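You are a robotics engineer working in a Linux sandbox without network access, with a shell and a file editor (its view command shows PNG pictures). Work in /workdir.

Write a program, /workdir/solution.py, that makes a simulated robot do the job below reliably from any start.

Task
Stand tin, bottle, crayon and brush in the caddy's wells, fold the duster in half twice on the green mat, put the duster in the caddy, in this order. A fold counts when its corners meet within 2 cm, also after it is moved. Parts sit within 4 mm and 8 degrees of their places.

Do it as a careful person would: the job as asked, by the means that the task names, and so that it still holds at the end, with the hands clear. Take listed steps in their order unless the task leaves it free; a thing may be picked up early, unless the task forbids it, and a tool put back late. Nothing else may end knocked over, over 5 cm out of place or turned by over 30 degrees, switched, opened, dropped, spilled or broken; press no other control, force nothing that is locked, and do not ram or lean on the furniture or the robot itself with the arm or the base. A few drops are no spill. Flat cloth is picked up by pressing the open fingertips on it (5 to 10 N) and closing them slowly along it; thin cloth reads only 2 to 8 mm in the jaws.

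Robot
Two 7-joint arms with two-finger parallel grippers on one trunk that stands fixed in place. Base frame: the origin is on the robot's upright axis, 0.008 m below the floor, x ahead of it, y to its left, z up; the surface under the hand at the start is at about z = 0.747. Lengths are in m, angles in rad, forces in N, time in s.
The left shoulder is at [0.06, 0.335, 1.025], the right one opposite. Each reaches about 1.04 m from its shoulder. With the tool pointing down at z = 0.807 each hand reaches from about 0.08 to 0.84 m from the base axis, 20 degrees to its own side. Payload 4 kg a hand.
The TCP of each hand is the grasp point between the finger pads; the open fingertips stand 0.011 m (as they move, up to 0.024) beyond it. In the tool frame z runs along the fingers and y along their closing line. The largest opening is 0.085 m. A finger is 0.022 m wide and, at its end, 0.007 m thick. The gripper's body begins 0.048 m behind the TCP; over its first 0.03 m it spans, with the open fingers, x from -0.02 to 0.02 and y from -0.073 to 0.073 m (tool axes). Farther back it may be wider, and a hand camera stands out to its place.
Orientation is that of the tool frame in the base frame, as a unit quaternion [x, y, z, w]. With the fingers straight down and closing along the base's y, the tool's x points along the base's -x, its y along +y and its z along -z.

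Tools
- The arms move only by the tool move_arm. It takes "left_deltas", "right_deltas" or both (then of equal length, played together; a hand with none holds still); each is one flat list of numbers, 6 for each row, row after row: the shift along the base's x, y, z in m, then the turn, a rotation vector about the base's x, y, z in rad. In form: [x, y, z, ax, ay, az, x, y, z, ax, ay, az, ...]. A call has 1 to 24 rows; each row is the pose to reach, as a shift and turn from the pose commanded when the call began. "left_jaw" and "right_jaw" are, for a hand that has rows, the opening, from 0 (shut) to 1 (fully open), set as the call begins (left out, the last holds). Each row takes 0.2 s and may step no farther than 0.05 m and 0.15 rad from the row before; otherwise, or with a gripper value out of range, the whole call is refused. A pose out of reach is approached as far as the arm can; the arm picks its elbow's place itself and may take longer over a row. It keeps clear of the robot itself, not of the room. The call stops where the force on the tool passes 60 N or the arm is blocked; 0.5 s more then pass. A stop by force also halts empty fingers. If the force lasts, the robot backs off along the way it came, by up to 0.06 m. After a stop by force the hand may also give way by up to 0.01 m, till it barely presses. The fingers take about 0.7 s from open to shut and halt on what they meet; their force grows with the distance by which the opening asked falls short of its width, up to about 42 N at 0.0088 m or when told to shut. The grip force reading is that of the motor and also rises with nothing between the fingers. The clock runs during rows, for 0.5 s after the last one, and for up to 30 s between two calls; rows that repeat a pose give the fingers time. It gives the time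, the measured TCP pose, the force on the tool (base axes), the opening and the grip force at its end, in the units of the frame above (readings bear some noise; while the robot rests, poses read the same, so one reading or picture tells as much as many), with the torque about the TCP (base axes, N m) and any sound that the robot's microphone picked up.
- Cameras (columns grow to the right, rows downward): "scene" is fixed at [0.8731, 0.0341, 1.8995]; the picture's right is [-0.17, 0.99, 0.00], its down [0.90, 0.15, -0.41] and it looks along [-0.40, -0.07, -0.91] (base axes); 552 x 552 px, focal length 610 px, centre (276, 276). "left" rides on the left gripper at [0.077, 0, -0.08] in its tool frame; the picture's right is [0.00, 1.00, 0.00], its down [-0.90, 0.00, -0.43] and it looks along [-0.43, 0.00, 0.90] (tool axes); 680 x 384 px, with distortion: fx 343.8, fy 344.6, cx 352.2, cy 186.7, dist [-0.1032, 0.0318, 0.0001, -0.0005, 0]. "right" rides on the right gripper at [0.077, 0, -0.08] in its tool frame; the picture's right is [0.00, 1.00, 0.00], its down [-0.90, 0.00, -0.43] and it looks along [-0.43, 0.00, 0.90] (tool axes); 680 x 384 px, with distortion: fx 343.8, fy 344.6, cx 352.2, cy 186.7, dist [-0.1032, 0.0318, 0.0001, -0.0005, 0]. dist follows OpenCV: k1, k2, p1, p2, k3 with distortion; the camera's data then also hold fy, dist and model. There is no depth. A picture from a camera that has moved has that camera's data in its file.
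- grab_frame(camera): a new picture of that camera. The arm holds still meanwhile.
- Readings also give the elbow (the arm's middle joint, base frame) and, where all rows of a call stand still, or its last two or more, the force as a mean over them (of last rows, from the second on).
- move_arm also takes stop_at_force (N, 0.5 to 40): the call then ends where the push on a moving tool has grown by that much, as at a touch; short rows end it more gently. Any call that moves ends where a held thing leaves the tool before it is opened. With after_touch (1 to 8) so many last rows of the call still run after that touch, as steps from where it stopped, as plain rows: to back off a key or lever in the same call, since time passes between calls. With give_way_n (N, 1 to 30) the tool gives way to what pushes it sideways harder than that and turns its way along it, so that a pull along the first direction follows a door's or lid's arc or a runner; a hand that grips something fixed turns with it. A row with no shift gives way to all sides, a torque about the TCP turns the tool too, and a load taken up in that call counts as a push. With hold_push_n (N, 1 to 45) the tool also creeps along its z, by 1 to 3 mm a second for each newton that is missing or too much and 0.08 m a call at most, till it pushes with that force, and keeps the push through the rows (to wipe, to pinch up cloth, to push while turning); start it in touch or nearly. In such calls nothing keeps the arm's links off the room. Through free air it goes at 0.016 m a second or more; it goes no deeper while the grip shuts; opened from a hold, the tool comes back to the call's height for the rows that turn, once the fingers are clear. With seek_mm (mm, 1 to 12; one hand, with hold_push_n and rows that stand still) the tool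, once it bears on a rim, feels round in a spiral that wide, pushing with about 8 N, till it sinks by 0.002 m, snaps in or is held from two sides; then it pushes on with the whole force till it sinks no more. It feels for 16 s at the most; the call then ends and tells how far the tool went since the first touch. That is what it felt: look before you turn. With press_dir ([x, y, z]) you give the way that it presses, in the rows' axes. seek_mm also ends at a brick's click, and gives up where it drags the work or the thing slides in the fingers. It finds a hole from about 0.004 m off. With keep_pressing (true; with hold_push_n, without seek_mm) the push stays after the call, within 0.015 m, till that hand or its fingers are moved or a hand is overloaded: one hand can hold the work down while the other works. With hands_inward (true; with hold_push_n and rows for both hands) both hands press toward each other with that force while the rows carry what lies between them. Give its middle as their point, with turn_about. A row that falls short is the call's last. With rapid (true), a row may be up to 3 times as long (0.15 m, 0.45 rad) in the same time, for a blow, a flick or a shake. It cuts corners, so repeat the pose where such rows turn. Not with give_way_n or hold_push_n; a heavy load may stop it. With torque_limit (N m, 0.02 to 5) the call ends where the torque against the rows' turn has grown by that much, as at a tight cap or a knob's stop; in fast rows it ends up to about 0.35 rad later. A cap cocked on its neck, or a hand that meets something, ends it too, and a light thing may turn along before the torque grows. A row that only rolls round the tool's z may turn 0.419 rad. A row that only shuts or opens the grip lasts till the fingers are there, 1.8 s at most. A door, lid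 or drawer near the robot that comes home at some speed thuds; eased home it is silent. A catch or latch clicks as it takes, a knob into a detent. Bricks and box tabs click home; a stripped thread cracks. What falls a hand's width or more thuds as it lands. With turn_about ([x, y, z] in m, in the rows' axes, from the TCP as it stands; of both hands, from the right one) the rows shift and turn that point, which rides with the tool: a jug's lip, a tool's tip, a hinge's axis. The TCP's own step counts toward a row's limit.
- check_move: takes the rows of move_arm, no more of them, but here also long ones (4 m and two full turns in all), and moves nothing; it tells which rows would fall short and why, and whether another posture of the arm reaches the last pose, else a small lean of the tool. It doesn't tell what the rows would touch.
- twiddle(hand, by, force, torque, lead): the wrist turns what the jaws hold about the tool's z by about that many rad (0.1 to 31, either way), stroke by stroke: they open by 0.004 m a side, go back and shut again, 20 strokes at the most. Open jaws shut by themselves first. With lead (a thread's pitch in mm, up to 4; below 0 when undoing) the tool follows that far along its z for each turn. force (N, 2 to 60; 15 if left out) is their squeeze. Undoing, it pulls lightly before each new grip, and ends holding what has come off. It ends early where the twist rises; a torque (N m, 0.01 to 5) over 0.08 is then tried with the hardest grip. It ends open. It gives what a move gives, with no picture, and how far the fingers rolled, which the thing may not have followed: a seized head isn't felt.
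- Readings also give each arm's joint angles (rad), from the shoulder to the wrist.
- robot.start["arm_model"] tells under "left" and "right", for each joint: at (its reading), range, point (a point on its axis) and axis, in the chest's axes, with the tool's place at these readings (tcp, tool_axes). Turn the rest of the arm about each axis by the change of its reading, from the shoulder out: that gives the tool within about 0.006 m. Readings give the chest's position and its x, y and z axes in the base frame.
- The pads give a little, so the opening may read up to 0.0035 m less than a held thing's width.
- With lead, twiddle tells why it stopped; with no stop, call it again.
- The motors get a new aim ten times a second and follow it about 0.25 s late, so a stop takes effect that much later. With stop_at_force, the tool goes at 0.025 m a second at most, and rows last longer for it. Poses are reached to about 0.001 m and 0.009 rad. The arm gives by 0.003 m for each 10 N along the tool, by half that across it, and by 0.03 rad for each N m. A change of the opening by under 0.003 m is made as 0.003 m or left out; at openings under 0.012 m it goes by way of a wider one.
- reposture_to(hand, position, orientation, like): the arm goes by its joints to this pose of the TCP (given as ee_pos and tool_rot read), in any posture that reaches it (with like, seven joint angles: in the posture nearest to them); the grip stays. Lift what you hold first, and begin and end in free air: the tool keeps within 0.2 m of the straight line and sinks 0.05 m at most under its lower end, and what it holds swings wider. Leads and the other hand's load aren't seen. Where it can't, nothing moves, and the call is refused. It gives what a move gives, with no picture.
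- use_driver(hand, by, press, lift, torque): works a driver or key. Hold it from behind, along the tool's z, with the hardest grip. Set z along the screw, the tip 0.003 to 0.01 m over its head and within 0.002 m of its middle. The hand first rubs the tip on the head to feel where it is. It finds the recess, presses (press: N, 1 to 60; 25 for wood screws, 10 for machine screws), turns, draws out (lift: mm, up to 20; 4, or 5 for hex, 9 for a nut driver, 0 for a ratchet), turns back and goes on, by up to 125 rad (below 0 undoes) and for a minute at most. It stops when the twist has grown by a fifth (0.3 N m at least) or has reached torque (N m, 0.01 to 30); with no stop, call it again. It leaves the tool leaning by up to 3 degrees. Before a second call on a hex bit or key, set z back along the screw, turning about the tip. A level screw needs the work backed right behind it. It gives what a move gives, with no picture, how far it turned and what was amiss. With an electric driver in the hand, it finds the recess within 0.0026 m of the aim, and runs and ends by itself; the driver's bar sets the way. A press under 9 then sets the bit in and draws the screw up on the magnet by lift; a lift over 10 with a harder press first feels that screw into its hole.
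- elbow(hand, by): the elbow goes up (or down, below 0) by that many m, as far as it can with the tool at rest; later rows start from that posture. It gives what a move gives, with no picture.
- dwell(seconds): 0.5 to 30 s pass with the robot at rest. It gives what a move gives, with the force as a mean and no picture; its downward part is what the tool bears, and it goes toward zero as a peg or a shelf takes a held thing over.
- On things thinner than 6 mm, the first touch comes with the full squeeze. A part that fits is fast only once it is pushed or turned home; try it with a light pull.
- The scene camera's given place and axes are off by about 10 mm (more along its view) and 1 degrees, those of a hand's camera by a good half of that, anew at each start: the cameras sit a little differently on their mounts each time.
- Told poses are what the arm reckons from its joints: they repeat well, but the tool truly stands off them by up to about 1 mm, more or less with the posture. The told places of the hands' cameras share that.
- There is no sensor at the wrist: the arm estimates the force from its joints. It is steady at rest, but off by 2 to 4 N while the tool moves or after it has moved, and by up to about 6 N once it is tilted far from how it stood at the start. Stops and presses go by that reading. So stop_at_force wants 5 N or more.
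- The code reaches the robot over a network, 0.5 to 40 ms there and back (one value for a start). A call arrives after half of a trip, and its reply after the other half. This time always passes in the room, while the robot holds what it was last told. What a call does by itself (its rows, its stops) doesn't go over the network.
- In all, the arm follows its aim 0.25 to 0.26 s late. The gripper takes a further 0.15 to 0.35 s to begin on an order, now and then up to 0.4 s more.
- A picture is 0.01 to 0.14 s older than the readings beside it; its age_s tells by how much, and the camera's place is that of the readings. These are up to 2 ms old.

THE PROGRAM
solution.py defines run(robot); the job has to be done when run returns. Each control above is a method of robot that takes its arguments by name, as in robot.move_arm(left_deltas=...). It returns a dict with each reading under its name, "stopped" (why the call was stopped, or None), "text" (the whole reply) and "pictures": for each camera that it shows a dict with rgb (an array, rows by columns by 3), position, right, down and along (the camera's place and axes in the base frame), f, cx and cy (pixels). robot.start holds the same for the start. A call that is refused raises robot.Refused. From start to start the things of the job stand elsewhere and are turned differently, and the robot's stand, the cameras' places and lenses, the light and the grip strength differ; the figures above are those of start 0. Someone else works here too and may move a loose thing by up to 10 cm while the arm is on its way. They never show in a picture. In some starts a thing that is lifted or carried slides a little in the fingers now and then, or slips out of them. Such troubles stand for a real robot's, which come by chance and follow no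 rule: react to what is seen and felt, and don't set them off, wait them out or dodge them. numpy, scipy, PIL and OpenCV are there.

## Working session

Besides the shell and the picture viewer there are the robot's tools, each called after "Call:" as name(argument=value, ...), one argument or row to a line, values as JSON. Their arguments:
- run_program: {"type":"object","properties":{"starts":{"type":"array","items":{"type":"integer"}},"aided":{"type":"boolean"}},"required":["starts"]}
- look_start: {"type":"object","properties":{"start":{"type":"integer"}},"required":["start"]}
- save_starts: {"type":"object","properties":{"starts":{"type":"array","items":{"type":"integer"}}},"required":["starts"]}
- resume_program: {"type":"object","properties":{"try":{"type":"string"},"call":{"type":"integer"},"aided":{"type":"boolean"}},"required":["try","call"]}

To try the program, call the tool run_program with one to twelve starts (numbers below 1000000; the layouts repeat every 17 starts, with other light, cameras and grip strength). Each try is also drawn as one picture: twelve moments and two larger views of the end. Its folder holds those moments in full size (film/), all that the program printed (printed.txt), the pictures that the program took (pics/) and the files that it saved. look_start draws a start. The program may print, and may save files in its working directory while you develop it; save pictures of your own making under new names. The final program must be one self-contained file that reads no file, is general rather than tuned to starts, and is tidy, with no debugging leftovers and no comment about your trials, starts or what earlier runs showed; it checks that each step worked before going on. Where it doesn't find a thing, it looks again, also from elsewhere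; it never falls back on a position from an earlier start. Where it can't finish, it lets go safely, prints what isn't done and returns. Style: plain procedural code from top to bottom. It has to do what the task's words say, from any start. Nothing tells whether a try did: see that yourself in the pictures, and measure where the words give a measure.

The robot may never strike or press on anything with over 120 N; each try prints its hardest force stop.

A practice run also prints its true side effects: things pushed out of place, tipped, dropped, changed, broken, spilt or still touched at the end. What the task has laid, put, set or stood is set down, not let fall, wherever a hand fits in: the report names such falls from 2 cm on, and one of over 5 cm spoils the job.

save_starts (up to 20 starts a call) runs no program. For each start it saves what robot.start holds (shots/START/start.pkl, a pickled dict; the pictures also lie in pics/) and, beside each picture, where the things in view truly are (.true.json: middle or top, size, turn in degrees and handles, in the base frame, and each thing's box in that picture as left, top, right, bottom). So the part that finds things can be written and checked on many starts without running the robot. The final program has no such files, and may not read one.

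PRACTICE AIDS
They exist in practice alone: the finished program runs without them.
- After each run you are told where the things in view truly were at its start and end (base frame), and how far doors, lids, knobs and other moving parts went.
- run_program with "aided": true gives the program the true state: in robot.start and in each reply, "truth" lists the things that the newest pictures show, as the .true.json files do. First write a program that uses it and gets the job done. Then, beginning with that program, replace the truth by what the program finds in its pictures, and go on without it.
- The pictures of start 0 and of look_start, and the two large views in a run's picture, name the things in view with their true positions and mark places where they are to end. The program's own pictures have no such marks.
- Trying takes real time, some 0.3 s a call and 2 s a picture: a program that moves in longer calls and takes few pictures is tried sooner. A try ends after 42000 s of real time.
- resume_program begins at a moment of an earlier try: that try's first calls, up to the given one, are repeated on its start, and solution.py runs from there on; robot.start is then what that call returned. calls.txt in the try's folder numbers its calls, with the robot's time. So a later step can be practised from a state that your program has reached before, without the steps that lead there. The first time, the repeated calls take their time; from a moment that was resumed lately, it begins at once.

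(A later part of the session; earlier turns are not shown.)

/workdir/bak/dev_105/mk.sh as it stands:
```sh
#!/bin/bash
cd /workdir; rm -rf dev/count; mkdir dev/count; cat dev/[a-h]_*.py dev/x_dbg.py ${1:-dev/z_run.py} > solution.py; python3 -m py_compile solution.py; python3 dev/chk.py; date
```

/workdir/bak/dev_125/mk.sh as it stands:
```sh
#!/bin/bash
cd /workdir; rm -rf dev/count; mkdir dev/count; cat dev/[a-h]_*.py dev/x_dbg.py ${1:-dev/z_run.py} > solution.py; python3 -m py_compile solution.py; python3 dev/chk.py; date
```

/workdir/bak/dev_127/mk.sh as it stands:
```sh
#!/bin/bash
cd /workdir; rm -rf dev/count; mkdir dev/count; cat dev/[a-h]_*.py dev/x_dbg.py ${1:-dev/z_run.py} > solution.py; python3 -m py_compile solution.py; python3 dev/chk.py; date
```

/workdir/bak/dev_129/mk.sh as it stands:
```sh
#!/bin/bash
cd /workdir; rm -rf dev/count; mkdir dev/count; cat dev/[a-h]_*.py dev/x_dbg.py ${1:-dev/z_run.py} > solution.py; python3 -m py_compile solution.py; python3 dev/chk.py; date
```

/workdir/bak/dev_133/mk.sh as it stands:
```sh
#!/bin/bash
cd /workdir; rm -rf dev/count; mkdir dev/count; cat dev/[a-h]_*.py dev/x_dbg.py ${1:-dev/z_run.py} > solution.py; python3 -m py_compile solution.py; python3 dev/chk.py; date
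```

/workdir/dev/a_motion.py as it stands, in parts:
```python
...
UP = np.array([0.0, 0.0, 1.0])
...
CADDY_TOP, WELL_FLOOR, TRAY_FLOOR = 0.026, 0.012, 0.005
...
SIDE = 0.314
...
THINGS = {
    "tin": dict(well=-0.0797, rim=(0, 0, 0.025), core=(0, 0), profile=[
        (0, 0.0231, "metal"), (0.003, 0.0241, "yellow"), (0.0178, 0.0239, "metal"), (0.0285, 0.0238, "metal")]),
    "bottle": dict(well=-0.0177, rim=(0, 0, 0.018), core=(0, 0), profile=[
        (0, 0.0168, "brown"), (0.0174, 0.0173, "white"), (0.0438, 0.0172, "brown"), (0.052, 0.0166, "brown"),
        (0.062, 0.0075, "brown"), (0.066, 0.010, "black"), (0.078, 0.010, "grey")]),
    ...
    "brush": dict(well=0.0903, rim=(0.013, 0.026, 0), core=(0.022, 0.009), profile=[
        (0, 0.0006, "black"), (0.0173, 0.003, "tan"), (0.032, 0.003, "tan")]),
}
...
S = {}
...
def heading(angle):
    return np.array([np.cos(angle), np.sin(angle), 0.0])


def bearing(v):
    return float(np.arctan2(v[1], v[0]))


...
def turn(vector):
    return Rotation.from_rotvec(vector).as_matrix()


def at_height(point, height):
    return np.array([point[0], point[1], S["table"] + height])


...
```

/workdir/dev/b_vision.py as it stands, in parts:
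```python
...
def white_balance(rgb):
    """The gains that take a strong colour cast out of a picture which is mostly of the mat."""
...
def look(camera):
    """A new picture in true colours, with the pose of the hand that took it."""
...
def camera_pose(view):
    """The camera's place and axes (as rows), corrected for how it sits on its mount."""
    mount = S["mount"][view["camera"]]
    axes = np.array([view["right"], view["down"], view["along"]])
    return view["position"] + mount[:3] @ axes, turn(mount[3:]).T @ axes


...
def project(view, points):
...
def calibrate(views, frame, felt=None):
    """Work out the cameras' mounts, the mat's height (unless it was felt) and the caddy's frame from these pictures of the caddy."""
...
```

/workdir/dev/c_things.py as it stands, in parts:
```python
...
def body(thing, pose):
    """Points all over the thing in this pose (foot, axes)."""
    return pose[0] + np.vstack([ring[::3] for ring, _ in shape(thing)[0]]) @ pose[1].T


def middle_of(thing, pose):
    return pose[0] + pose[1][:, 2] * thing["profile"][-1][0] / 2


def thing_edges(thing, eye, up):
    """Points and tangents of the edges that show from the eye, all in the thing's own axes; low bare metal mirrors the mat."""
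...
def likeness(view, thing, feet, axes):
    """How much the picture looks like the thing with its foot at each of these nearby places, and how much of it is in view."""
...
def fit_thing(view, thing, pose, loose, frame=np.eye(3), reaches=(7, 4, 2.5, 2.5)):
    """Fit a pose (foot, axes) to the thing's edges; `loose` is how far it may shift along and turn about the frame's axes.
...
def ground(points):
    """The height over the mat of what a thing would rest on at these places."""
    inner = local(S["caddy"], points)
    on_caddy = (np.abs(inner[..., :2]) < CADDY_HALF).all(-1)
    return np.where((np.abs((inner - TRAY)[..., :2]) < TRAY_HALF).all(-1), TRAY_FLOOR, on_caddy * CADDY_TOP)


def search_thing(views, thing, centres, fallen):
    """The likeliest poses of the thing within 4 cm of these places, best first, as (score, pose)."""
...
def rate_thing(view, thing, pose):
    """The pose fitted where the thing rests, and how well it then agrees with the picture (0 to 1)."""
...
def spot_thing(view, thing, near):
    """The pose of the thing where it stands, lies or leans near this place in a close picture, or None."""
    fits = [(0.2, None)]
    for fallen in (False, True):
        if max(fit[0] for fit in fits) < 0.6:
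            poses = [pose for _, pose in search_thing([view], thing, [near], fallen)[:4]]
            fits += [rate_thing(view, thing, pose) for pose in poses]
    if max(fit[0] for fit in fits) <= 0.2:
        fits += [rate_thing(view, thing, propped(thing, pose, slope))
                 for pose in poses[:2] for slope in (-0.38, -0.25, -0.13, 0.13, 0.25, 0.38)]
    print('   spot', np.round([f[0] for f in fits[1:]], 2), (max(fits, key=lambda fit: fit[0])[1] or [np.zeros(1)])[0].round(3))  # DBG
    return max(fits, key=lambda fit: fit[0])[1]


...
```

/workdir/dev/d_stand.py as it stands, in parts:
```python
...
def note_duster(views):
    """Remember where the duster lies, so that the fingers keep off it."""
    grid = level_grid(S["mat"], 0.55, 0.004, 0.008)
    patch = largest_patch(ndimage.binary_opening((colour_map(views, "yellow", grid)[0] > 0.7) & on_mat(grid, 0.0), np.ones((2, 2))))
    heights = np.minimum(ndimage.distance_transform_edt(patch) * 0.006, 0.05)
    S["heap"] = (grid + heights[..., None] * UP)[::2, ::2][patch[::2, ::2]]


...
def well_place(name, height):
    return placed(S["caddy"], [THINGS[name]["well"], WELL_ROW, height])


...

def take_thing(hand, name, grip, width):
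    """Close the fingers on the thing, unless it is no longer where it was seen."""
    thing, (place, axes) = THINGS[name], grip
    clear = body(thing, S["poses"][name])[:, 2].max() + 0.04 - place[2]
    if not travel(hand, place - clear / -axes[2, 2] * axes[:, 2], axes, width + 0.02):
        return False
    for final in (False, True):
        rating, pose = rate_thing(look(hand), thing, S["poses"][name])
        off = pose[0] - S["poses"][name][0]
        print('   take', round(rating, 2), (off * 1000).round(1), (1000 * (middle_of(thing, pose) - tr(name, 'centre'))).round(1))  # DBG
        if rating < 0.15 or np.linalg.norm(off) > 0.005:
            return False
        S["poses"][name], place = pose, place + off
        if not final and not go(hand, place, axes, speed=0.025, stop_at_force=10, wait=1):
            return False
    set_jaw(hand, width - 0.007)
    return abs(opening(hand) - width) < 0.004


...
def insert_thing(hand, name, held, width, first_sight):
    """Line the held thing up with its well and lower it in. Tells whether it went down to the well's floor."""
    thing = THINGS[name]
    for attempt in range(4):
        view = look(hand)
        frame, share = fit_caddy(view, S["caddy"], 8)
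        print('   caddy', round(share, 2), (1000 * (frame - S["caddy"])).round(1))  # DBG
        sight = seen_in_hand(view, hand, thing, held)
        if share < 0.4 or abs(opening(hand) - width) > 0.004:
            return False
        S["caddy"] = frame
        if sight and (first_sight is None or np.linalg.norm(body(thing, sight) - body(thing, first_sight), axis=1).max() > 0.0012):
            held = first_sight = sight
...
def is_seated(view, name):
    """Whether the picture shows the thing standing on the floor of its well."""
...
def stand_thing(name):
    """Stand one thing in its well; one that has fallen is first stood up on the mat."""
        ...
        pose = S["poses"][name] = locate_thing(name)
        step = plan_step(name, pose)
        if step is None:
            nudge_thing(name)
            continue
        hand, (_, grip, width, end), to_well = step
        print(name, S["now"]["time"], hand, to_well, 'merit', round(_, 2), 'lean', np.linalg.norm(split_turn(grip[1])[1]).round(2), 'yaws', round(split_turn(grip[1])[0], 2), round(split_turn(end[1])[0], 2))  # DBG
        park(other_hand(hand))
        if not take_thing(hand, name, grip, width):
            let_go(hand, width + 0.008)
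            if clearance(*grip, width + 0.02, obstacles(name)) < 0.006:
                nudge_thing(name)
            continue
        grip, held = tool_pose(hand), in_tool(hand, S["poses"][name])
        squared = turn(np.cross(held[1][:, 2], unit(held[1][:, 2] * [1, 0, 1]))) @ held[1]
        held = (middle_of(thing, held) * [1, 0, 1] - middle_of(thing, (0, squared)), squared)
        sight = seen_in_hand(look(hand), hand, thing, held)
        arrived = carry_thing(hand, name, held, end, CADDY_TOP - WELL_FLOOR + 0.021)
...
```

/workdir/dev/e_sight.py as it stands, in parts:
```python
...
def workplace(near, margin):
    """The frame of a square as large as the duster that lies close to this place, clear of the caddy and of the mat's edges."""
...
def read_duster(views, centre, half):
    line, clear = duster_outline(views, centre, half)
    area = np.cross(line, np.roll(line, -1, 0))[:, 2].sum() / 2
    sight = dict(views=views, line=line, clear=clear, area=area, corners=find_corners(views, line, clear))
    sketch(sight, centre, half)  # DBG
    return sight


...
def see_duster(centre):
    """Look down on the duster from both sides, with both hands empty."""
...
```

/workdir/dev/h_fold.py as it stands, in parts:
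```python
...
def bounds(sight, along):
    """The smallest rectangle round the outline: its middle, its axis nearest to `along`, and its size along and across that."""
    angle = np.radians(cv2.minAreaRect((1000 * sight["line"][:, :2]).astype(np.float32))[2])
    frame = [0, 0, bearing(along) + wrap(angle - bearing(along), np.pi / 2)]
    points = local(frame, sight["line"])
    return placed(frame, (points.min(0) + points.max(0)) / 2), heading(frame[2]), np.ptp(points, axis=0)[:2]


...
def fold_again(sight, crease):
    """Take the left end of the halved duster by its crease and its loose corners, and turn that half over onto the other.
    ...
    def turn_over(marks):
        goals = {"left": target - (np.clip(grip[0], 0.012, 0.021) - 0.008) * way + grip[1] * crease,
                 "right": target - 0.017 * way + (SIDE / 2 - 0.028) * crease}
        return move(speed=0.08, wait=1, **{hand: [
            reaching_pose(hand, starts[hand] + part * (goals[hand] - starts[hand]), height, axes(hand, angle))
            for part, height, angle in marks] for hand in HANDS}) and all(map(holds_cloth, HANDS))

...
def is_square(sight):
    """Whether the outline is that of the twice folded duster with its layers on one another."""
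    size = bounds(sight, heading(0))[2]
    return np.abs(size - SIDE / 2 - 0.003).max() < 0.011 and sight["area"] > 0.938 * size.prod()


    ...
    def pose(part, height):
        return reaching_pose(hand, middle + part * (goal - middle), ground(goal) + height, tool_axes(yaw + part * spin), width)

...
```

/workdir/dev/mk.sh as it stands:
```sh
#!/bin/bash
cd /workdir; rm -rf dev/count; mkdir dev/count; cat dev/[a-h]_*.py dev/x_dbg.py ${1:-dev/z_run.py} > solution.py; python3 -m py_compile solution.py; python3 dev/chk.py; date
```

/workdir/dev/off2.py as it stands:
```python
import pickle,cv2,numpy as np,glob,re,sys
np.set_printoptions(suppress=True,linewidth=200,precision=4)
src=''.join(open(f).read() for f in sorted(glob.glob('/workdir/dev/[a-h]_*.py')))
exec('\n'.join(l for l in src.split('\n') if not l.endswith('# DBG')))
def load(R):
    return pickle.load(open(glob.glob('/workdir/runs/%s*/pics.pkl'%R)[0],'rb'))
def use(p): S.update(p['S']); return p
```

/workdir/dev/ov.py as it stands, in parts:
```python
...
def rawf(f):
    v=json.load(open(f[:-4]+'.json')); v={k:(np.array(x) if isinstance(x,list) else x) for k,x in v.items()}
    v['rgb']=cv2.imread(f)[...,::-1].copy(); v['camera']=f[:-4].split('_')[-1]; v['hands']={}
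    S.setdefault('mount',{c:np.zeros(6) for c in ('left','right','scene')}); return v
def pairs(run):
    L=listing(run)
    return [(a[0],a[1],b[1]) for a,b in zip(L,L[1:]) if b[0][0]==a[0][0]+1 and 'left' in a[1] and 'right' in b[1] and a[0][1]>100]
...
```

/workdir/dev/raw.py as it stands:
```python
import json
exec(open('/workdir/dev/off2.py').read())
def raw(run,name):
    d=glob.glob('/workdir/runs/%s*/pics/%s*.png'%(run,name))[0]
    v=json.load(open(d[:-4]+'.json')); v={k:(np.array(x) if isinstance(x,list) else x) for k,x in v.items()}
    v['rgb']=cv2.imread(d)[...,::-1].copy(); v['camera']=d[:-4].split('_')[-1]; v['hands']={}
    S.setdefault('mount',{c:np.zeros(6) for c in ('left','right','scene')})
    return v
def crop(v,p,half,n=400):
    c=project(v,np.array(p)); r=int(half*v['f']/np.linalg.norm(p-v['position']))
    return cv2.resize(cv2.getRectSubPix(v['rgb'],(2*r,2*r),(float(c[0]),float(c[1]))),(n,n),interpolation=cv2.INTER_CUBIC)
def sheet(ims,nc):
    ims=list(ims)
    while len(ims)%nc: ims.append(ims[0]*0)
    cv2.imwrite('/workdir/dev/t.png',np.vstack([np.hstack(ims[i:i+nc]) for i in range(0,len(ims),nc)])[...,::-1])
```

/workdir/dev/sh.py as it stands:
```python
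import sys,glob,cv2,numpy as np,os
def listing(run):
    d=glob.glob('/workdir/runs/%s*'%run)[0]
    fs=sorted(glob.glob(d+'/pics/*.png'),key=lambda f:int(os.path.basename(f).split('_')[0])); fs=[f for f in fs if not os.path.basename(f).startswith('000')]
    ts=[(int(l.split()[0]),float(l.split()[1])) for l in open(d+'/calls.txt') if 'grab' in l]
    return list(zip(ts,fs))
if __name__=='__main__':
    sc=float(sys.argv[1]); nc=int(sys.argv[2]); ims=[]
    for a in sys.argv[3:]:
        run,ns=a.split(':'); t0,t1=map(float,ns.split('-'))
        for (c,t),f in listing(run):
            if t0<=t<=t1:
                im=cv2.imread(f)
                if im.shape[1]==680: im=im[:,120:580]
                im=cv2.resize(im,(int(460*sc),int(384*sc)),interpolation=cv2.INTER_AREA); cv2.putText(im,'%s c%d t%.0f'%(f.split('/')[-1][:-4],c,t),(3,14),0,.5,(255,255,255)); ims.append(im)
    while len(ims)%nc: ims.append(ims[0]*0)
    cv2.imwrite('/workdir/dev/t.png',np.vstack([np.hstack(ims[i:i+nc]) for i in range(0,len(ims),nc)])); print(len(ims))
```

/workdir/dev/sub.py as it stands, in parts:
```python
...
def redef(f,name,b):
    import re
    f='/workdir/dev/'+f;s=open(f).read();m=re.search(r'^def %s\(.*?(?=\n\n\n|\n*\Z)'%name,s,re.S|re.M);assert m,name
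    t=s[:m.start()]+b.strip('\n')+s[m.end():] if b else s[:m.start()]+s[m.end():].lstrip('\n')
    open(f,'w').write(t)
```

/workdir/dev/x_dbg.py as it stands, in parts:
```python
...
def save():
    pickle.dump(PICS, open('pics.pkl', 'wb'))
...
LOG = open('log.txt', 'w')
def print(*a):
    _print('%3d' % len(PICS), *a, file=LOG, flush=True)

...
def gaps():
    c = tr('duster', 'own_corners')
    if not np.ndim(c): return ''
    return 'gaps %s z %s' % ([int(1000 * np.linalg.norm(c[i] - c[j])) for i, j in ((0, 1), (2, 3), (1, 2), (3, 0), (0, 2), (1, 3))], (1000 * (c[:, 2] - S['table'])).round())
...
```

View /workdir/dev/t.png

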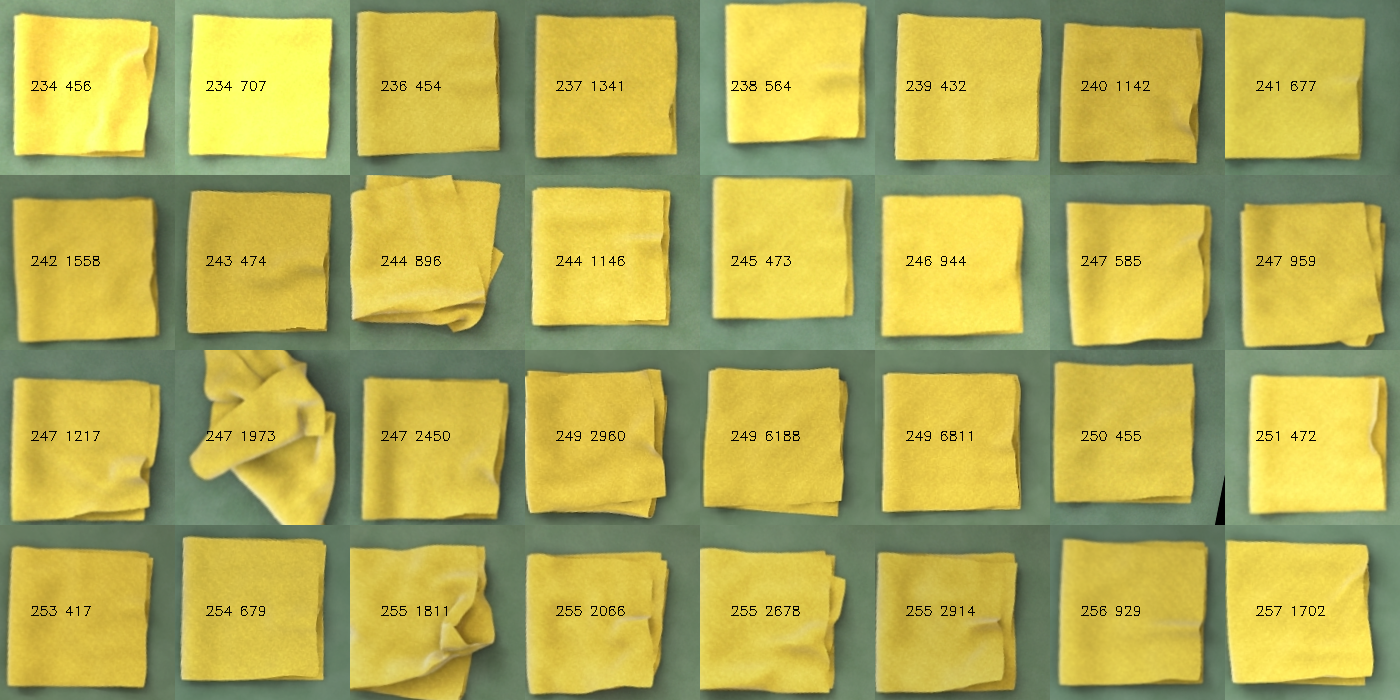

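```bash
cd /workdir; cat > /tmp/p.py <<'E'
import sys
sys.path.insert(0,'/workdir/dev'); from sub import *
sub('h_fold.py','(SIDE / 2 - 0.028) * crease','(SIDE / 2 - 0.023) * crease')
sub('d_stand.py','''def take_thing(hand, name, grip, width):
    """Close the fingers on the thing, unless it is no longer where it was seen."""''','''def take_thing(hand, name, grip, width, sure):
    """Close the fingers on the thing; unless its place is `sure`, only if it still shows there from close by."""''')
sub('d_stand.py','''        if rating < 0.15 or np.linalg.norm(off) > 0.005:
            return False
        S["poses"][name], place = pose, place + off
''','''        if rating > 0.15 and np.linalg.norm(off) < 0.005:
            S["poses"][name], place = pose, place + off
        elif not sure:
            return False
''')
sub('d_stand.py','''    thing = THINGS[name]
    for _ in range(20):
''','''    thing, missed_at = THINGS[name], []
    for _ in range(20):
''')
sub('d_stand.py','''        if not take_thing(hand, name, grip, width):
''','''        sure = any(np.linalg.norm(middle_of(thing, pose) - place) < 0.006 for place in missed_at)
        if not take_thing(hand, name, grip, width, sure):
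            missed_at.append(middle_of(thing, pose))
''')
E
python3 /tmp/p.py; sed -n '/^def calibrate/,/^def /p' dev/b_vision.py | grep -v DBG | head -50; grep -A12 "^def white_balance" dev/b_vision.py; head -32 runs/137_start246/calls.txt | tr '\n' ';'
```

```text
def calibrate(views, frame, felt=None):
    """Work out the cameras' mounts, the mat's height (unless it was felt) and the caddy's frame from these pictures of the caddy."""
    cameras = sorted({view["camera"] for view in views})

    def misfit(values, matches):
        S["table"] = felt or values[3]
        S["mount"].update(zip(cameras, values[4:].reshape(-1, 6)))
        return np.r_[edge_errors(matches, values), values[4:] / np.tile(np.repeat([0.005, 0.009], 3), len(cameras)) * 2]

    values = np.concatenate([frame, [S["table"]]] + [S["mount"][camera] for camera in cameras])
    for search in (36, 16, 4):
        matches = [match for match in (match_caddy(view, values, search) for view in views) if match["share"] > 0.6]
        if len(matches) < 3:
            return None
        values = least_squares(misfit, values, args=(matches,), loss="soft_l1", f_scale=2.0, x_scale=0.005).x
        spread = np.median(np.abs(misfit(values, matches)))
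    return values[:3] if spread < 0.6 and len(matches) >= len(views) - 1 else None


def rough_caddy(views):
def white_balance(rgb):
    """The gains that take a strong colour cast out of a picture which is mostly of the mat."""
    hue, sat, _ = cv2.split(cv2.cvtColor(cv2.GaussianBlur(rgb.astype(np.float32) / 255, (0, 0), 2), cv2.COLOR_RGB2HSV))
    mat = rgb[(hue > 55) & (hue < 180) & (sat > 0.08) & (sat < 0.45)]
    cast = np.log(MAT_COLOUR / np.median(np.vstack([mat, MAT_COLOUR]), 0))
    cast -= cast[1] + np.clip(cast - cast[1], -0.025, 0.025)
    return np.exp(cast - cast.min())


def look(camera):
    """A new picture in true colours, with the pose of the hand that took it."""
    reply = S["robot"].grab_frame(camera=camera)
    view = dict(reply["pictures"][camera], camera=camera)
1 5.5 s move_arm;2 6.8 s move_arm;3 6.8 s grab_frame;4 6.9 s grab_frame;5 9.7 s move_arm;6 11.4 s move_arm;7 11.4 s grab_frame;8 15.4 s move_arm;9 15.5 s grab_frame;10 18.4 s move_arm;11 18.4 s grab_frame;12 21.1 s move_arm;13 21.1 s grab_frame;14 23.7 s move_arm;15 23.7 s grab_frame;16 28.0 s move_arm;17 32.4 s move_arm;18 32.4 s grab_frame;19 35.1 s move_arm;20 35.1 s grab_frame;21 38.2 s move_arm;22 38.2 s grab_frame;23 44.5 s move_arm;24 47.2 s move_arm;25 48.5 s move_arm;26 50.8 s move_arm;27 53.4 s move_arm;28 56.0 s move_arm;29 56.0 s grab_frame;30 58.6 s move_arm;31 58.6 s grab_frame;32 60.5 s move_arm;
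```

```bash
cd /workdir; mkdir -p dev/st; cat > dev/mkstate.py <<'E'
__name__='x'
exec(open('/workdir/dev/ov.py').read())
def full(f,width=0.085):
    v=rawf(f); c=v['camera']
    if c not in S['gains']: S['gains'][c]=white_balance(v['rgb'])
    v['rgb']=np.minimum(v['rgb']*S['gains'][c]+.5,255).astype(np.uint8)
    s,k=0.429,0.9033
    axes=np.array([v['right'],v['down'],v['along']]).T@np.array([[0,1,0],[-k,0,-s],[-s,0,k]])
    v['hands']={c:(v['position']-axes@[0.077,0,-0.08],axes,width)}
    return v
def state(run,caddy,mat,table):
    S.clear(); S.update(table=table,poses={},gains={},mount={c:np.zeros(6) for c in ('left','right','scene')})
    S['mat']=np.array([mat[0],mat[1],np.radians(mat[2]-90)]); S['caddy']=np.array([caddy[0],caddy[1],np.radians(caddy[2])])
    L=listing(run); vs=[full(f) for _,f in L[:13]]
    S['caddy']=calibrate(vs[2:10],S['caddy'],table); note_duster(vs[:2]+vs[11:13]); print(run,S['caddy'],S['mount'])
    for name,thing in THINGS.items(): S['poses'][name]=(well_place(name,WELL_FLOOR),turn([0,0,S['caddy'][2]+np.pi/2]))
    S['work']=workplace([0.53,0.12,0],0.07)
    return L
def store(t): pickle.dump(dict(S),open('/workdir/dev/st/%d.pkl'%t,'wb'))
def tab(run): return rawf(pairs(run)[1][1])['position'][2]-0.43
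E
cat > /tmp/a.py <<'E'
exec(open('/workdir/dev/mkstate.py').read())
L=dict((c,f) for (c,t),f in state('137_start248',(0.585,-0.165,-83),(0.661,0.054,92),0.7317))
S['poses']['crayon']=(np.array([0.383,-0.185,.7317]),np.eye(3)); S['poses']['brush']=(np.array([0.551,0.037,.7317]),turn([0,0,np.radians(-135)]))
th=THINGS['bottle']
for a,b in ((78,(81,)),(85,(88,90)),(95,(98,100)),(105,(108,))):
    p=spot_thing(full(L[a]),th,np.array([0.616,-0.102,0.761])); print(a,middle_of(th,p),p[1][:,2])
    S['poses']['bottle']=p
    for c in b: r,q=rate_thing(full(L[c],0.055),th,p); print('   ',round(r,2),q[0]-p[0],q[1][:,2]); p=q
store(132)
L=dict((c,f) for (c,t),f in state('137_start252',(0.692,-0.29,-11),(0.655,0.008,87),0.7464))
th=THINGS['brush']
for a,b in ((136,(141,143)),):
    p=spot_thing(full(L[a]),th,np.array([0.599,0.045,0.763])); print(a,middle_of(th,p),p[1][:,2])
    S['poses']['brush']=p
    for c in b: r,q=rate_thing(full(L[c],0.07),th,p); print('   ',round(r,2),q[0]-p[0],q[1][:,2]); p=q
store(255)
for run,cad,mat,t in (('137_start246',(0.536,-0.235,-89),(0.682,0.086,93),410),('137_start247',(0.65,-0.247,-83),(0.693,0.015,104),497),('137_start255',(0.52,-0.303,-90),(0.649,-0.023,89),855)):
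    print(tab(run)); state(run,cad,mat,tab(run)); S['heap']=np.zeros((0,3)); store(t)
E
python3 /tmp/a.py; python3 dev/sh.py 0.5 6 137_start252:160-242
```

```text
137_start248 [ 0.5848 -0.1653 -1.4452] {'left': array([ 0.0033,  0.0087, -0.0023, -0.001 , -0.0019, -0.0108]), 'right': array([ 0.0013, -0.003 , -0.0017,  0.0042,  0.0067,  0.002 ]), 'scene': array([0., 0., 0., 0., 0., 0.])}
78 [ 0.6127 -0.0995  0.7539] [0.9856 0.1692 0.    ]
    0.03 [ 0.0005 -0.0013  0.    ] [0.9895 0.1447 0.    ]
85 [ 0.6132 -0.0998  0.7539] [0.9809 0.1449 0.1296]
    0.15 [-0.0026 -0.0019  0.    ] [0.9839 0.1231 0.1296]
    0.04 [-0.0001 -0.0006  0.    ] [0.9838 0.1238 0.1296]
95 [ 0.6133 -0.0997  0.7539] [0.9809 0.145  0.1296]
    0.16 [-0.0027 -0.0017  0.    ] [0.9842 0.1206 0.1296]
    0.02 [ 0.0007 -0.0011  0.    ] [0.9827 0.1326 0.1296]
105 [ 0.6135 -0.0995  0.7539] [0.9808 0.1454 0.1296]
    0.15 [-0.0027 -0.0019  0.    ] [0.9839 0.1229 0.1296]
137_start252 [ 0.692  -0.2897 -0.1905] {'left': array([-0.0006, -0.    , -0.0053,  0.0003,  0.    , -0.0127]), 'right': array([ 0.0047, -0.0053, -0.0045,  0.0022,  0.0019,  0.0037]), 'scene': array([0., 0., 0., 0., 0., 0.])}
18Traceback (most recent call last):
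  File "/tmp/a.py", line 13, in <module>
    p=spot_thing(full(L[a]),th,np.array([0.599,0.045,0.763])); print(a,middle_of(th,p),p[1][:,2])
                                                                       ~~~~~~~~~^^^^^^
  File "<string>", line 632, in middle_of
TypeError: 'NoneType' object is not subscriptable
```

View /workdir/dev/t.png

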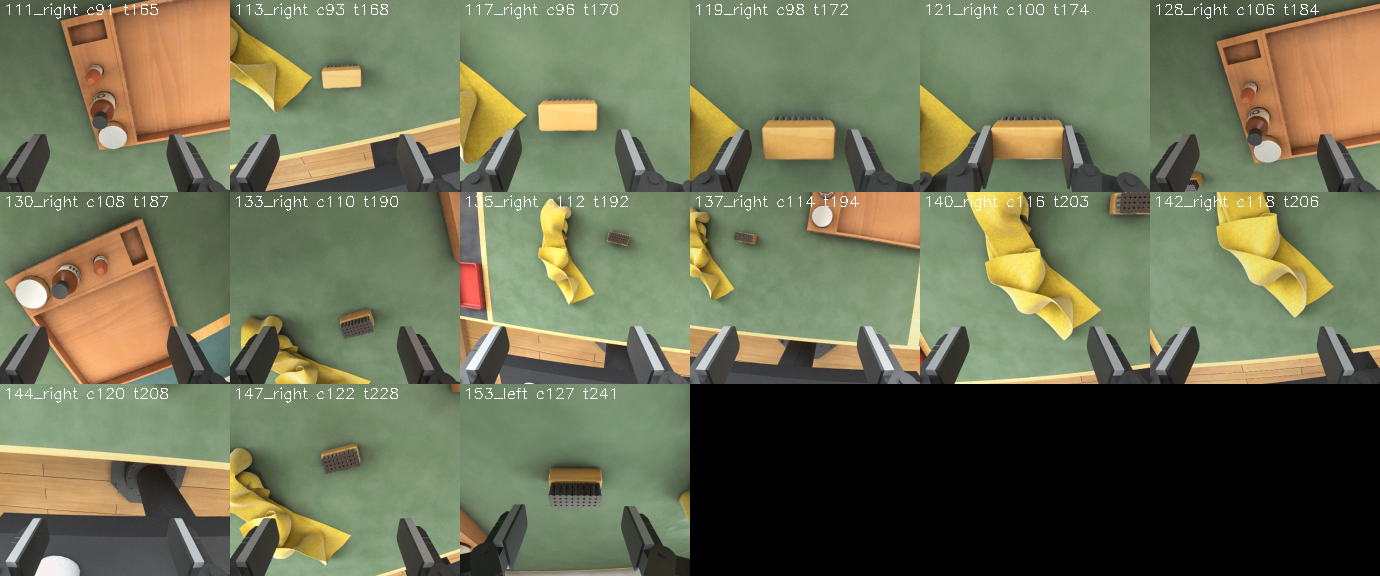

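```bash
cd /workdir; cat > /tmp/p.py <<'E'
import sys
sys.path.insert(0,'/workdir/dev'); from sub import *
redef('c_things.py','propped','''
def propped(thing, pose, slope):
    """A lying pose with the thing's top raised by this angle, as where it rests on a rim, and its lower end on the ground."""
    middle, spin = middle_of(thing, pose), turn(slope * np.cross(pose[1][:, 2], UP))
    foot, axes = middle + spin @ (pose[0] - middle), spin @ pose[1]
    lowest = min(body(thing, (foot, axes)), key=lambda point: point[2])
    return foot + at_height(lowest, min(ground(lowest), ground(middle))) - lowest, axes
''')
E
python3 /tmp/p.py; cat > /tmp/a.py <<'E'
exec(open('/workdir/dev/mkstate.py').read())
ims=[]
def draw(v,th,p):
    pts,_=thing_edges(th,(camera_pose(v)[0]-p[0])@p[1],p[1][2]); px=project(v,p[0]+pts@p[1].T); c=px.mean(0); r=int(np.abs(px-c).max()+12)
    a=cv2.resize(cv2.getRectSubPix(v['rgb'],(2*r,2*r),tuple(map(float,c))),(340,340),interpolation=cv2.INTER_CUBIC)
    for q in px: cv2.circle(a,tuple(((q-c)*170/r+169.5).round().astype(int).tolist()),1,(0,255,255),-1)
    ims.append(a)
    return 'share %.2f like %.2f'%(fit_thing(v,th,p,np.array([0.01,0.01,0,0,0,.3]))[1],likeness(v,th,p[0][None],p[1])[0][0])
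L=dict((c,f) for (c,t),f in state('137_start248',(0.585,-0.165,-83),(0.661,0.054,92),0.7317))
th=THINGS['bottle']; v=full(L[78])
p0=search_thing([v],th,[np.array([0.616,-0.102,0.761])],True)[0][1]
for s in (0,.13,.25,.38):
    r,p=rate_thing(v,th,propped(th,p0,s)); print(s,round(r,2),middle_of(th,p),p[1][:,2],[round(rate_thing(full(L[c],0.055),th,p)[0],2) for c in (88,90)])
r,p=rate_thing(v,th,propped(th,p0,.25))
for c in (78,88,90): v=full(L[c],.055); r,p=rate_thing(v,th,p); print(c,r,draw(v,th,p))
L=dict((c,f) for (c,t),f in state('137_start252',(0.692,-0.29,-11),(0.655,0.008,87),0.7464))
th=THINGS['brush']
for c in (110,136):
    v=full(L[c]); fs=search_thing([v],th,[np.array([0.599,0.045,0.763])],True)[:4]
    for sc,p in fs: r,q=rate_thing(v,th,p); print(c,round(sc,2),round(r,2),middle_of(th,q),q[1][:,2])
    p=rate_thing(v,th,fs[0][1])[1]; print(draw(v,th,p))
for c in (141,143): v=full(L[c],.07); r,p=rate_thing(v,th,p); print(c,r,draw(v,th,p))
v=full(L[93]); p=spot_thing(v,th,np.array([0.451,0.057,0.763])); print(draw(v,th,p))
sheet(ims,4)
E
python3 /tmp/a.py
```

```text
137_start248 [ 0.5848 -0.1653 -1.4452] {'left': array([ 0.0033,  0.0087, -0.0023, -0.001 , -0.0019, -0.0108]), 'right': array([ 0.0013, -0.003 , -0.0017,  0.0042,  0.0067,  0.002 ]), 'scene': array([0., 0., 0., 0., 0., 0.])}
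0 0.23 [ 0.6127 -0.0995  0.7539] [0.9856 0.1692 0.    ] [np.float64(0.02), np.float64(0.03)]
0.13 0.38 [ 0.6148 -0.1005  0.7584] [0.9811 0.1435 0.1296] [np.float64(0.29), np.float64(0.16)]
0.25 0.41 [ 0.6165 -0.1015  0.7626] [0.9627 0.1099 0.2474] [np.float64(0.3), np.float64(0.32)]
0.38 0.13 [ 0.6167 -0.1028  0.7667] [0.9267 0.0607 0.3709] [np.float64(0.04), np.float64(0.02)]
78 0.40746147084954204 share 0.92 like 0.27
88 0.3031436069879575 share 0.88 like 0.26
90 0.32681528199300985 share 0.73 like 0.28
137_start252 [ 0.692  -0.2897 -0.1905] {'left': array([-0.0006, -0.    , -0.0053,  0.0003,  0.    , -0.0127]), 'right': array([ 0.0047, -0.0053, -0.0045,  0.0022,  0.0019,  0.0037]), 'scene': array([0., 0., 0., 0., 0., 0.])}
110 0.45 0.37 [0.5981 0.0456 0.7624] [ 0. -0. -1.]
110 0.34 0.19 [0.5947 0.0454 0.7584] [ 0.9603 -0.2662 -0.0841]
110 0.27 0.37 [0.5981 0.0456 0.7624] [ 0. -0. -1.]
110 0.22 0.05 [0.5921 0.0475 0.7624] [ 0. -0. -1.]
share 0.81 like 0.50
136 0.39 0.1 [0.5974 0.0457 0.7624] [-0.0074  0.027  -0.9996]
136 0.28 0.07 [0.5998 0.0453 0.7624] [ 0. -0. -1.]
136 0.21 0.06 [0.5997 0.0453 0.7624] [ 0. -0. -1.]
136 0.2 0.16 [0.595  0.0455 0.7584] [ 0.9728 -0.2316  0.    ]
share 0.60 like 0.41
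141 0.19515437173227984 share 0.76 like 0.36
143 0.10423334640696785 share 0.62 like 0.39
share 1.00 like 0.78
```

View /workdir/dev/t.png

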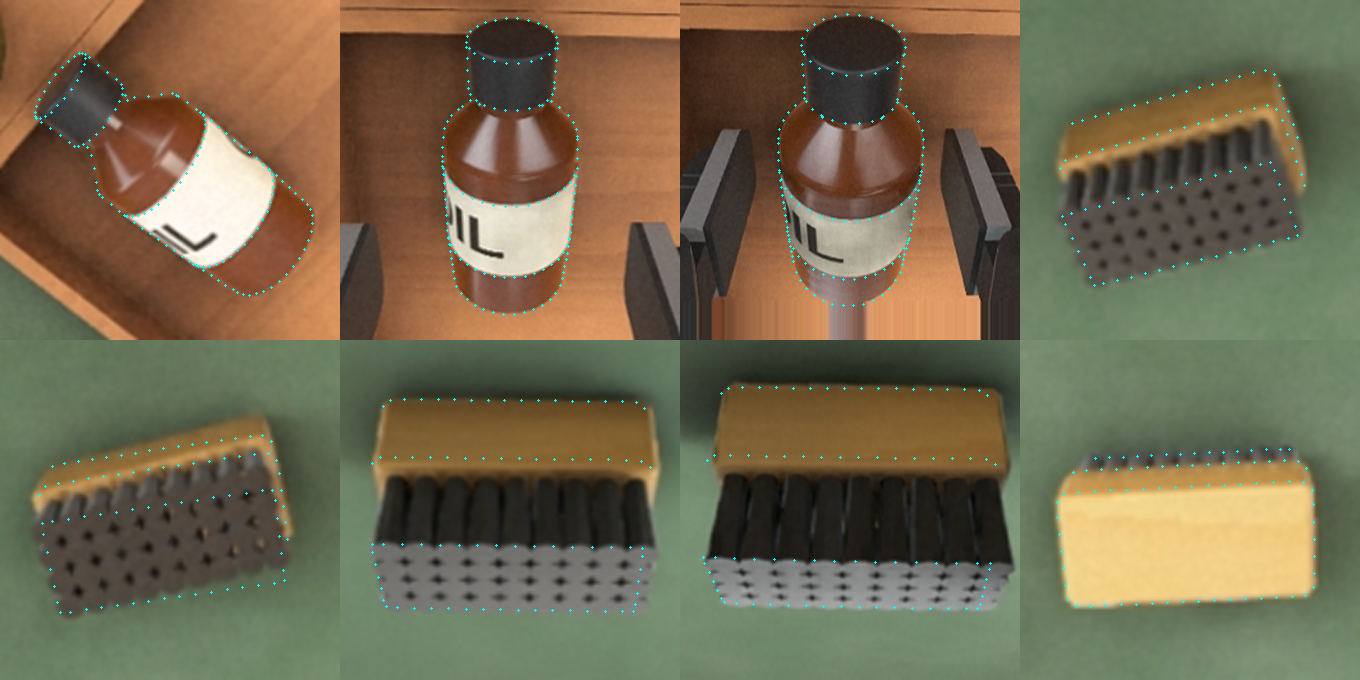

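```bash
cd /workdir; cat > /tmp/p.py <<'E'
import sys
sys.path.insert(0,'/workdir/dev'); from sub import *
sub('c_things.py','''    if max(fit[0] for fit in fits) <= 0.2:
''','''    best, found = max(fits, key=lambda fit: fit[0])
    if found is None or best < 0.45 and abs(found[1][2, 2]) < 0.5:
''')
E
grep -q "best, found = max" dev/c_things.py || python3 /tmp/p.py; cat > /tmp/a.py <<'E'
exec(open('/workdir/dev/mkstate.py').read())
old=dict(THINGS['brush'])
def mk(r0,r1): return dict(well=0.0903, rim=(0.013, 0.026, 0), core=(0.022, 0.009), profile=[(0,r0,"black"),(0.017,r1,"tan"),(0.0173,0.003,"tan"),(0.032,0.003,"tan")])
ms=[old,mk(.0006,.0006),mk(.0009,.0006)]
L=dict((c,f) for (c,t),f in state('137_start252',(0.692,-0.29,-11),(0.655,0.008,87),0.7464))
for th in ms:
    out=[]
    for c in (110,122,150,136):
        v=full(L[c]); p=spot_thing(v,th,np.array([0.599,0.045,0.763])); out.append((round(float(rate_thing(v,th,p)[0]),2),round(float(p[1][2,2]),1)) if p else None)
    if p:
        for c in (141,143): v=full(L[c],.07); r,q=rate_thing(v,th,p); out.append((round(float(r),2),round(1000*float(np.linalg.norm(q[0]-p[0])),1))); p=q
    print(out)
S['poses']['brush']=p; store(255)
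for run,cad,mat,t in (('137_start246',(0.536,-0.235,-89),(0.682,0.086,93),410),('137_start247',(0.65,-0.247,-83),(0.693,0.015,104),497),('137_start255',(0.52,-0.303,-90),(0.649,-0.023,89),855)):
    state(run,cad,mat,tab(run)); S['heap']=np.zeros((0,3)); store(t)
for d in sorted(glob.glob('/workdir/runs/133*'))[:8]:
    P=load(d.split('/')[-1]); rows=[]
    idx=[i for i,p in enumerate(P) if p['tag'].startswith('take_thing')][-2:]
    for i in [idx[0]-1]+idx+[idx[-1]+1,idx[-1]+2]:
        p=use(P[i]); t=[x for x in p['truth'] if x['name']=='buffing brush']
        if not t: continue
        t=t[0]; g=(np.array(t['centre'])-[0,0,.016],turn([0,0,np.radians(t['yaw'])]))
        if i<=idx[-1]: g[0][2]=S['table']
        r=[rate_thing(p,th,g) for th in ms]
        rows.append('%.2f/%.2f/%.2f %.1f/%.1f'%(*[x[0] for x in r],*[1000*np.linalg.norm(x[1][0]-r[0][1][0]) for x in r[1:]]))
    seat=[]
    for p in [p for p in P[idx[-1]:] if p['tag'].startswith('look_from<check_caddy<stands')][::4]:
        use(p)
        for th in ms: THINGS['brush']=th; seat.append(int(is_seated(p,'brush')))
    print(d[-3:],' | '.join(rows),seat); del P
E
python3 /tmp/a.py | cut -c1-200
```

```text
137_start252 [ 0.692  -0.2897 -0.1905] {'left': array([-0.0006, -0.    , -0.0053,  0.0003,  0.    , -0.0127]), 'right': array([ 0.0047, -0.0053, -0.0045,  0.0022,  0.0019,  0.0037]), 'scene': array([0
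[(0.37, -1.0), None, (0.35, -1.0), None]
[(0.42, -1.0), (0.42, -1.0), (0.43, -1.0), (0.44, -1.0), (0.35, 1.2), (0.14, 1.7)]
[(0.57, -1.0), (0.48, -1.0), (0.53, -1.0), (0.54, -1.0), (0.4, 1.4), (0.15, 0.6)]
137_start246 [ 0.5362 -0.2349 -1.5449] {'left': array([-0.0031, -0.0023,  0.0105,  0.0019,  0.0012, -0.0169]), 'right': array([-0.001 ,  0.0001,  0.0004, -0.0015, -0.0053, -0.0025]), 'scene': array([0
137_start247 [ 0.6492 -0.2472 -1.4518] {'left': array([-0.    ,  0.0022,  0.01  ,  0.0009, -0.0221,  0.0085]), 'right': array([-0.0005,  0.005 ,  0.0037, -0.0008, -0.0111,  0.0074]), 'scene': array([0
137_start255 [ 0.5205 -0.3029 -1.5717] {'left': array([ 0.0034, -0.0039, -0.0019,  0.0089, -0.0145,  0.0083]), 'right': array([-0.006 , -0.0007, -0.0036, -0.003 , -0.0201,  0.0082]), 'scene': array([0
219 0.96/0.96/0.96 0.0/0.1 | 0.59/0.61/0.61 0.0/0.2 | 0.43/0.45/0.43 0.0/0.2 | 0.50/0.52/0.42 0.0/0.5 | 0.66/0.67/0.67 0.0/0.1 []
220 0.64/0.53/0.56 1.8/1.8 | 0.70/0.63/0.71 0.0/0.0 | 0.54/0.55/0.63 0.0/0.1 | 0.54/0.55/0.59 0.0/0.2 | 0.34/0.36/0.36 0.0/0.8 []
221 0.71/0.69/0.79 0.0/0.0 | 0.66/0.61/0.69 0.0/0.0 | 0.55/0.57/0.59 0.0/0.2 | 0.52/0.52/0.47 0.0/0.9 | 0.52/0.51/0.54 0.7/0.6 []
222 0.53/0.55/0.57 0.0/0.0 | 0.63/0.55/0.65 0.0/0.0 | 0.48/0.50/0.48 0.0/0.2 | 0.45/0.46/0.42 0.0/0.3 | 0.45/0.46/0.41 0.0/0.4 []
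223 0.48/0.48/0.41 0.0/1.9 | 0.68/0.67/0.76 0.0/0.1 | 0.69/0.71/0.71 0.0/0.1 | 0.79/0.81/0.72 0.0/0.9 | 0.51/0.51/0.63 0.0/0.8 []
226 0.79/0.80/0.74 0.0/0.1 | 0.46/0.41/0.42 0.0/0.1 | 0.42/0.41/0.36 0.0/0.0 | 0.51/0.46/0.47 0.0/0.2 | 0.33/0.29/0.24 0.3/0.6 []
228 0.95/0.95/0.77 0.0/0.0 | 0.54/0.54/0.52 0.0/0.1 | 0.37/0.39/0.39 0.0/0.2 | 0.47/0.49/0.51 0.0/0.5 | 0.50/0.50/0.50 0.0/0.2 []
229 0.99/0.99/0.96 0.1/0.1 | 0.33/0.34/0.51 0.0/0.8 | 0.52/0.51/0.55 0.7/0.1 | 0.55/0.54/0.60 0.0/0.7 | 0.37/0.34/0.34 0.0/0.4 []
```

```bash
cd /workdir; cat > /tmp/p.py <<'E'
import sys
sys.path.insert(0,'/workdir/dev'); from sub import *
sub('a_motion.py','''(0, 0.0006, "black"), (0.0173, 0.003, "tan")''','''(0, 0.0006, "black"), (0.017, 0.0006, "tan"), (0.0173, 0.003, "tan")''')
E
python3 /tmp/p.py; cat > /tmp/a.py <<'E'
exec(open('/workdir/dev/off2.py').read())
for d in sorted(glob.glob('/workdir/runs/133*')):
    P=load(d.split('/')[-1])
    print(d[-3:],''.join(str(int(is_seated(use(p),'brush'))) for p in P if 'check_caddy' in p['tag']),end='; '); del P
E
python3 /tmp/a.py; cat > dev/y24.py <<'E'


def run(robot):
    import glob
    t = robot.start['time']
    f = min(glob.glob('/workdir/dev/st/*.pkl'), key=lambda f: abs(int(f.split('/')[-1][:-4]) - t))
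    S.clear(); S.update(pickle.load(open(f, 'rb'))); S.update(robot=robot, now=robot.start)
    real = robot.move_arm
    class R:
        def __getattr__(self, k): return getattr(robot, k)
        def move_arm(self, **k):
            if S['now']['time'] > t + 200: raise RuntimeError('limit')
            return real(**k)
    S['robot'] = R()
    try:
        if t < 200:
            S['poses']['bottle'] = (np.array([0.6, -0.1, S['table']]), np.eye(3)); stand_thing('bottle')
        elif t < 300:
            stand_thing('brush')
        else:
            centre = at_height(workplace([0.56, 0.19, 0], 0.075), 0); crease = -heading(bearing(centre + [0.2, 0, 0]))
            sight = read_duster([look("left")], centre, 0.36)
            _, crease, size = bounds(sight, crease)
            print('FOLD1', size.round(3), gaps())
            if fold_again(sight, crease):
                sight = see_duster(sight["line"].mean(0)); size = bounds(sight, crease)[2]
                print('FOLD2', size.round(3), gaps(), 'fill %.3f' % (sight["area"] / size.prod()), is_square(sight))
    except Exception:
        import traceback; traceback.print_exc(file=LOG)
    print('END', S['now']['time'] - t); save()
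E
dev/mk.sh dev/y24.py
```

```text
219 0000000101111; 220 000101111; 221 000101111; 222 000101111; 223 00000101111; 226 000101111; 228 000101111; 229 0000000101111; 230 000101111; 231 000101111; 232 000101111; 233 000111011; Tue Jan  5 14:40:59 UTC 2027
```

Call:
resume_program(
  try="137_start248",
  call=67,
  aided=true,
)

```text
start 248: the program ran to its end; ended at 266 s after 80 calls; force stops 0; side effects: none; picture: runs/138_start248/film.png
truly, at the start (base frame, m): caddy middle [0.585, -0.165, 0.745], turned -83.0 degrees; wax tin middle [0.332, 0.008, 0.746], turned -15.0 degrees; oil bottle middle [0.459, 0.056, 0.771], turned -118.0 degrees; filler crayon middle [0.383, -0.185, 0.765], turned -121.0 degrees; buffing brush middle [0.551, 0.037, 0.748], turned -135.0 degrees; duster middle [0.505, 0.291, 0.75], its own corners [[0.625, 0.296, 0.734], [0.527, 0.296, 0.732], [0.404, 0.207, 0.732], [0.499, 0.366, 0.732]], 24% lying open; green mat top [0.661, 0.054, 0.732], turned 92.0 degrees; caddy top [0.552, -0.169, 0.737], turned 97.0 degrees; short divider middle [0.617, -0.463, 0.747], turned -88.0 degrees
truly, at the end (base frame, m): caddy middle [0.585, -0.165, 0.745], turned -83.0 degrees; wax tin middle [0.689, -0.073, 0.758], turned -37.0 degrees; oil bottle middle [0.696, -0.134, 0.783], turned -84.0 degrees; filler crayon middle [0.383, -0.185, 0.765], turned -121.0 degrees; buffing brush middle [0.551, 0.037, 0.748], turned -135.0 degrees; duster middle [0.505, 0.291, 0.75], its own corners [[0.625, 0.296, 0.734], [0.527, 0.296, 0.732], [0.404, 0.207, 0.732], [0.499, 0.366, 0.732]], 24% lying open; green mat top [0.661, 0.054, 0.732], turned 92.0 degrees; caddy top [0.552, -0.169, 0.737], turned 97.0 degrees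; cherry insert middle [0.348, 0.675, 0.769], turned -88.0 degrees; cherry insert middle [0.398, 0.677, 0.769], turned -88.0 degrees; scrap tray middle [0.427, 0.535, 0.743], turned -88.0 degrees; cherry insert middle [0.448, 0.679, 0.769], turned -88.0 degrees; short divider middle [0.619, -0.505, 0.747], turned -88.0 degrees; shelf unit middle [0.586, 0.677, 0.78], turned -88.0 degrees
```

```bash
cd /workdir; cut -c1-150 runs/138_start248/log.txt; cp dev/st/255.pkl dev/st/187.pkl; sed -i 's/if t < 200:/if t < 150:/' dev/y24.py; dev/mk.sh dev/y24.py
```

```text
  1    spot [0.   0.2  0.24 0.01 0.01 0.05 0.09 0.1  0.54 0.37 0.02 0.01 0.02 0.03 0.53 0.38 0.12] [ 0.576 -0.106  0.753]
  1 bottle 133.2 right False merit 7.4 lean 0.0 yaws 0.14 2.64
  2    take 0.29 [-0.8 -0.7 -1.7] [-2.2  0.3 -2.6]
  3    take 0.24 [-1.2 -0.4  0. ] [-3.4  0.1 -2.6]
  4    in hand 0.83 8 [ 2.8  0.1 -1.3] [0.  1.  0.5]
  4   !stop 144.5 right [0.6054, -0.0966, 0.8198] F [0.2, 0.1, -0.2] w 0.0272 gf 0.1 q [0.1, 1.0, -0.6, 1.2, 0.6, 1.1, -0.5] ['stopped in row 5 (right
  5    spot [0.   0.66 0.66 0.01 0.02] [ 0.569 -0.11   0.754]
  5 bottle 149.7 right False merit 6.84 lean 0.0 yaws 0.19 2.64
  6    take 0.39 [-0.  0.  0.] [-0.5  0.6  0.9]
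  7    take 0.3 [-0.  -0.3  0. ] [-0.6  0.5  0.9]
  8    in hand 0.8 8 [-0.3  0.5  0.8] [ 0.   0.5 -0.2]
  9    spot [0.02 0.71 0.71 0.01 0.01] [0.436 0.02  0.749]
  9 bottle 178.1 right False merit 7.13 lean 0.55 yaws 2.64 2.62
 10    take 0.36 [-0.3  0.5  0. ] [-0.8  0.7  0.9]
 11    take 0.49 [ 0.1 -0.1  0. ] [-0.6  0.6  0.9]
 12    in hand 0.95 1 [-0.8 -0.   0.6] [ 0.  -0.3  0.1]
 12   !stop 195.0 right [0.4376, 0.067, 0.8064] F [-0.7, -0.7, 0.7] w 0.0272 gf 0.2 q [0.1, 1.4, -1.3, 1.1, 0.6, 1.4, 1.6] ['stopped in row 16 (right 
 13    spot [0.   0.81 0.5  0.02 0.  ] [0.427 0.063 0.749]
 13 bottle 205.1 right False merit 7.12 lean 0.55 yaws 2.63 2.62
 14    take 0.47 [0.3 0.6 0. ] [-0.   0.3  0.9]
 15    take 0.49 [-0.2  0.2  0. ] [-0.2  0.5  0.9]
 16    in hand 0.94 1 [-1.   0.1  0.9] [-0.2 -0.3 -0.3]
 17    spot [0.84] [0.439 0.08  0.732]
 17 bottle 237.9 right True merit 7.99 lean 0.0 yaws 0.79 0.95
 18    take 0.79 [ 0.  -0.4  0. ] [-0.8  0.  -0.3]
 19    take 0.67 [0.1 0.2 0. ] [-0.6  0.2 -0.3]
 20    in hand 0.93 1 [-0.5  0.2  0.7] [-0.1  0.2  0. ]
 21    caddy 0.72 [ 0.1 -0.  -1.8]
 21    in hand 0.89 8 [-0.2  0.3  0.7] [-0.1  0.2 -0. ]
 21    held err [-0.8  0.4 -0.6] tilt 0.7 1
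 21    lowered 0.012
 22    seated? bottle 0.97 0.27 1.0 [-0.   0.  -0.1] [0.696, -0.134, 0.783] -84.0 0
 22 END 134.09999999999997
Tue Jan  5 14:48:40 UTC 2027
```

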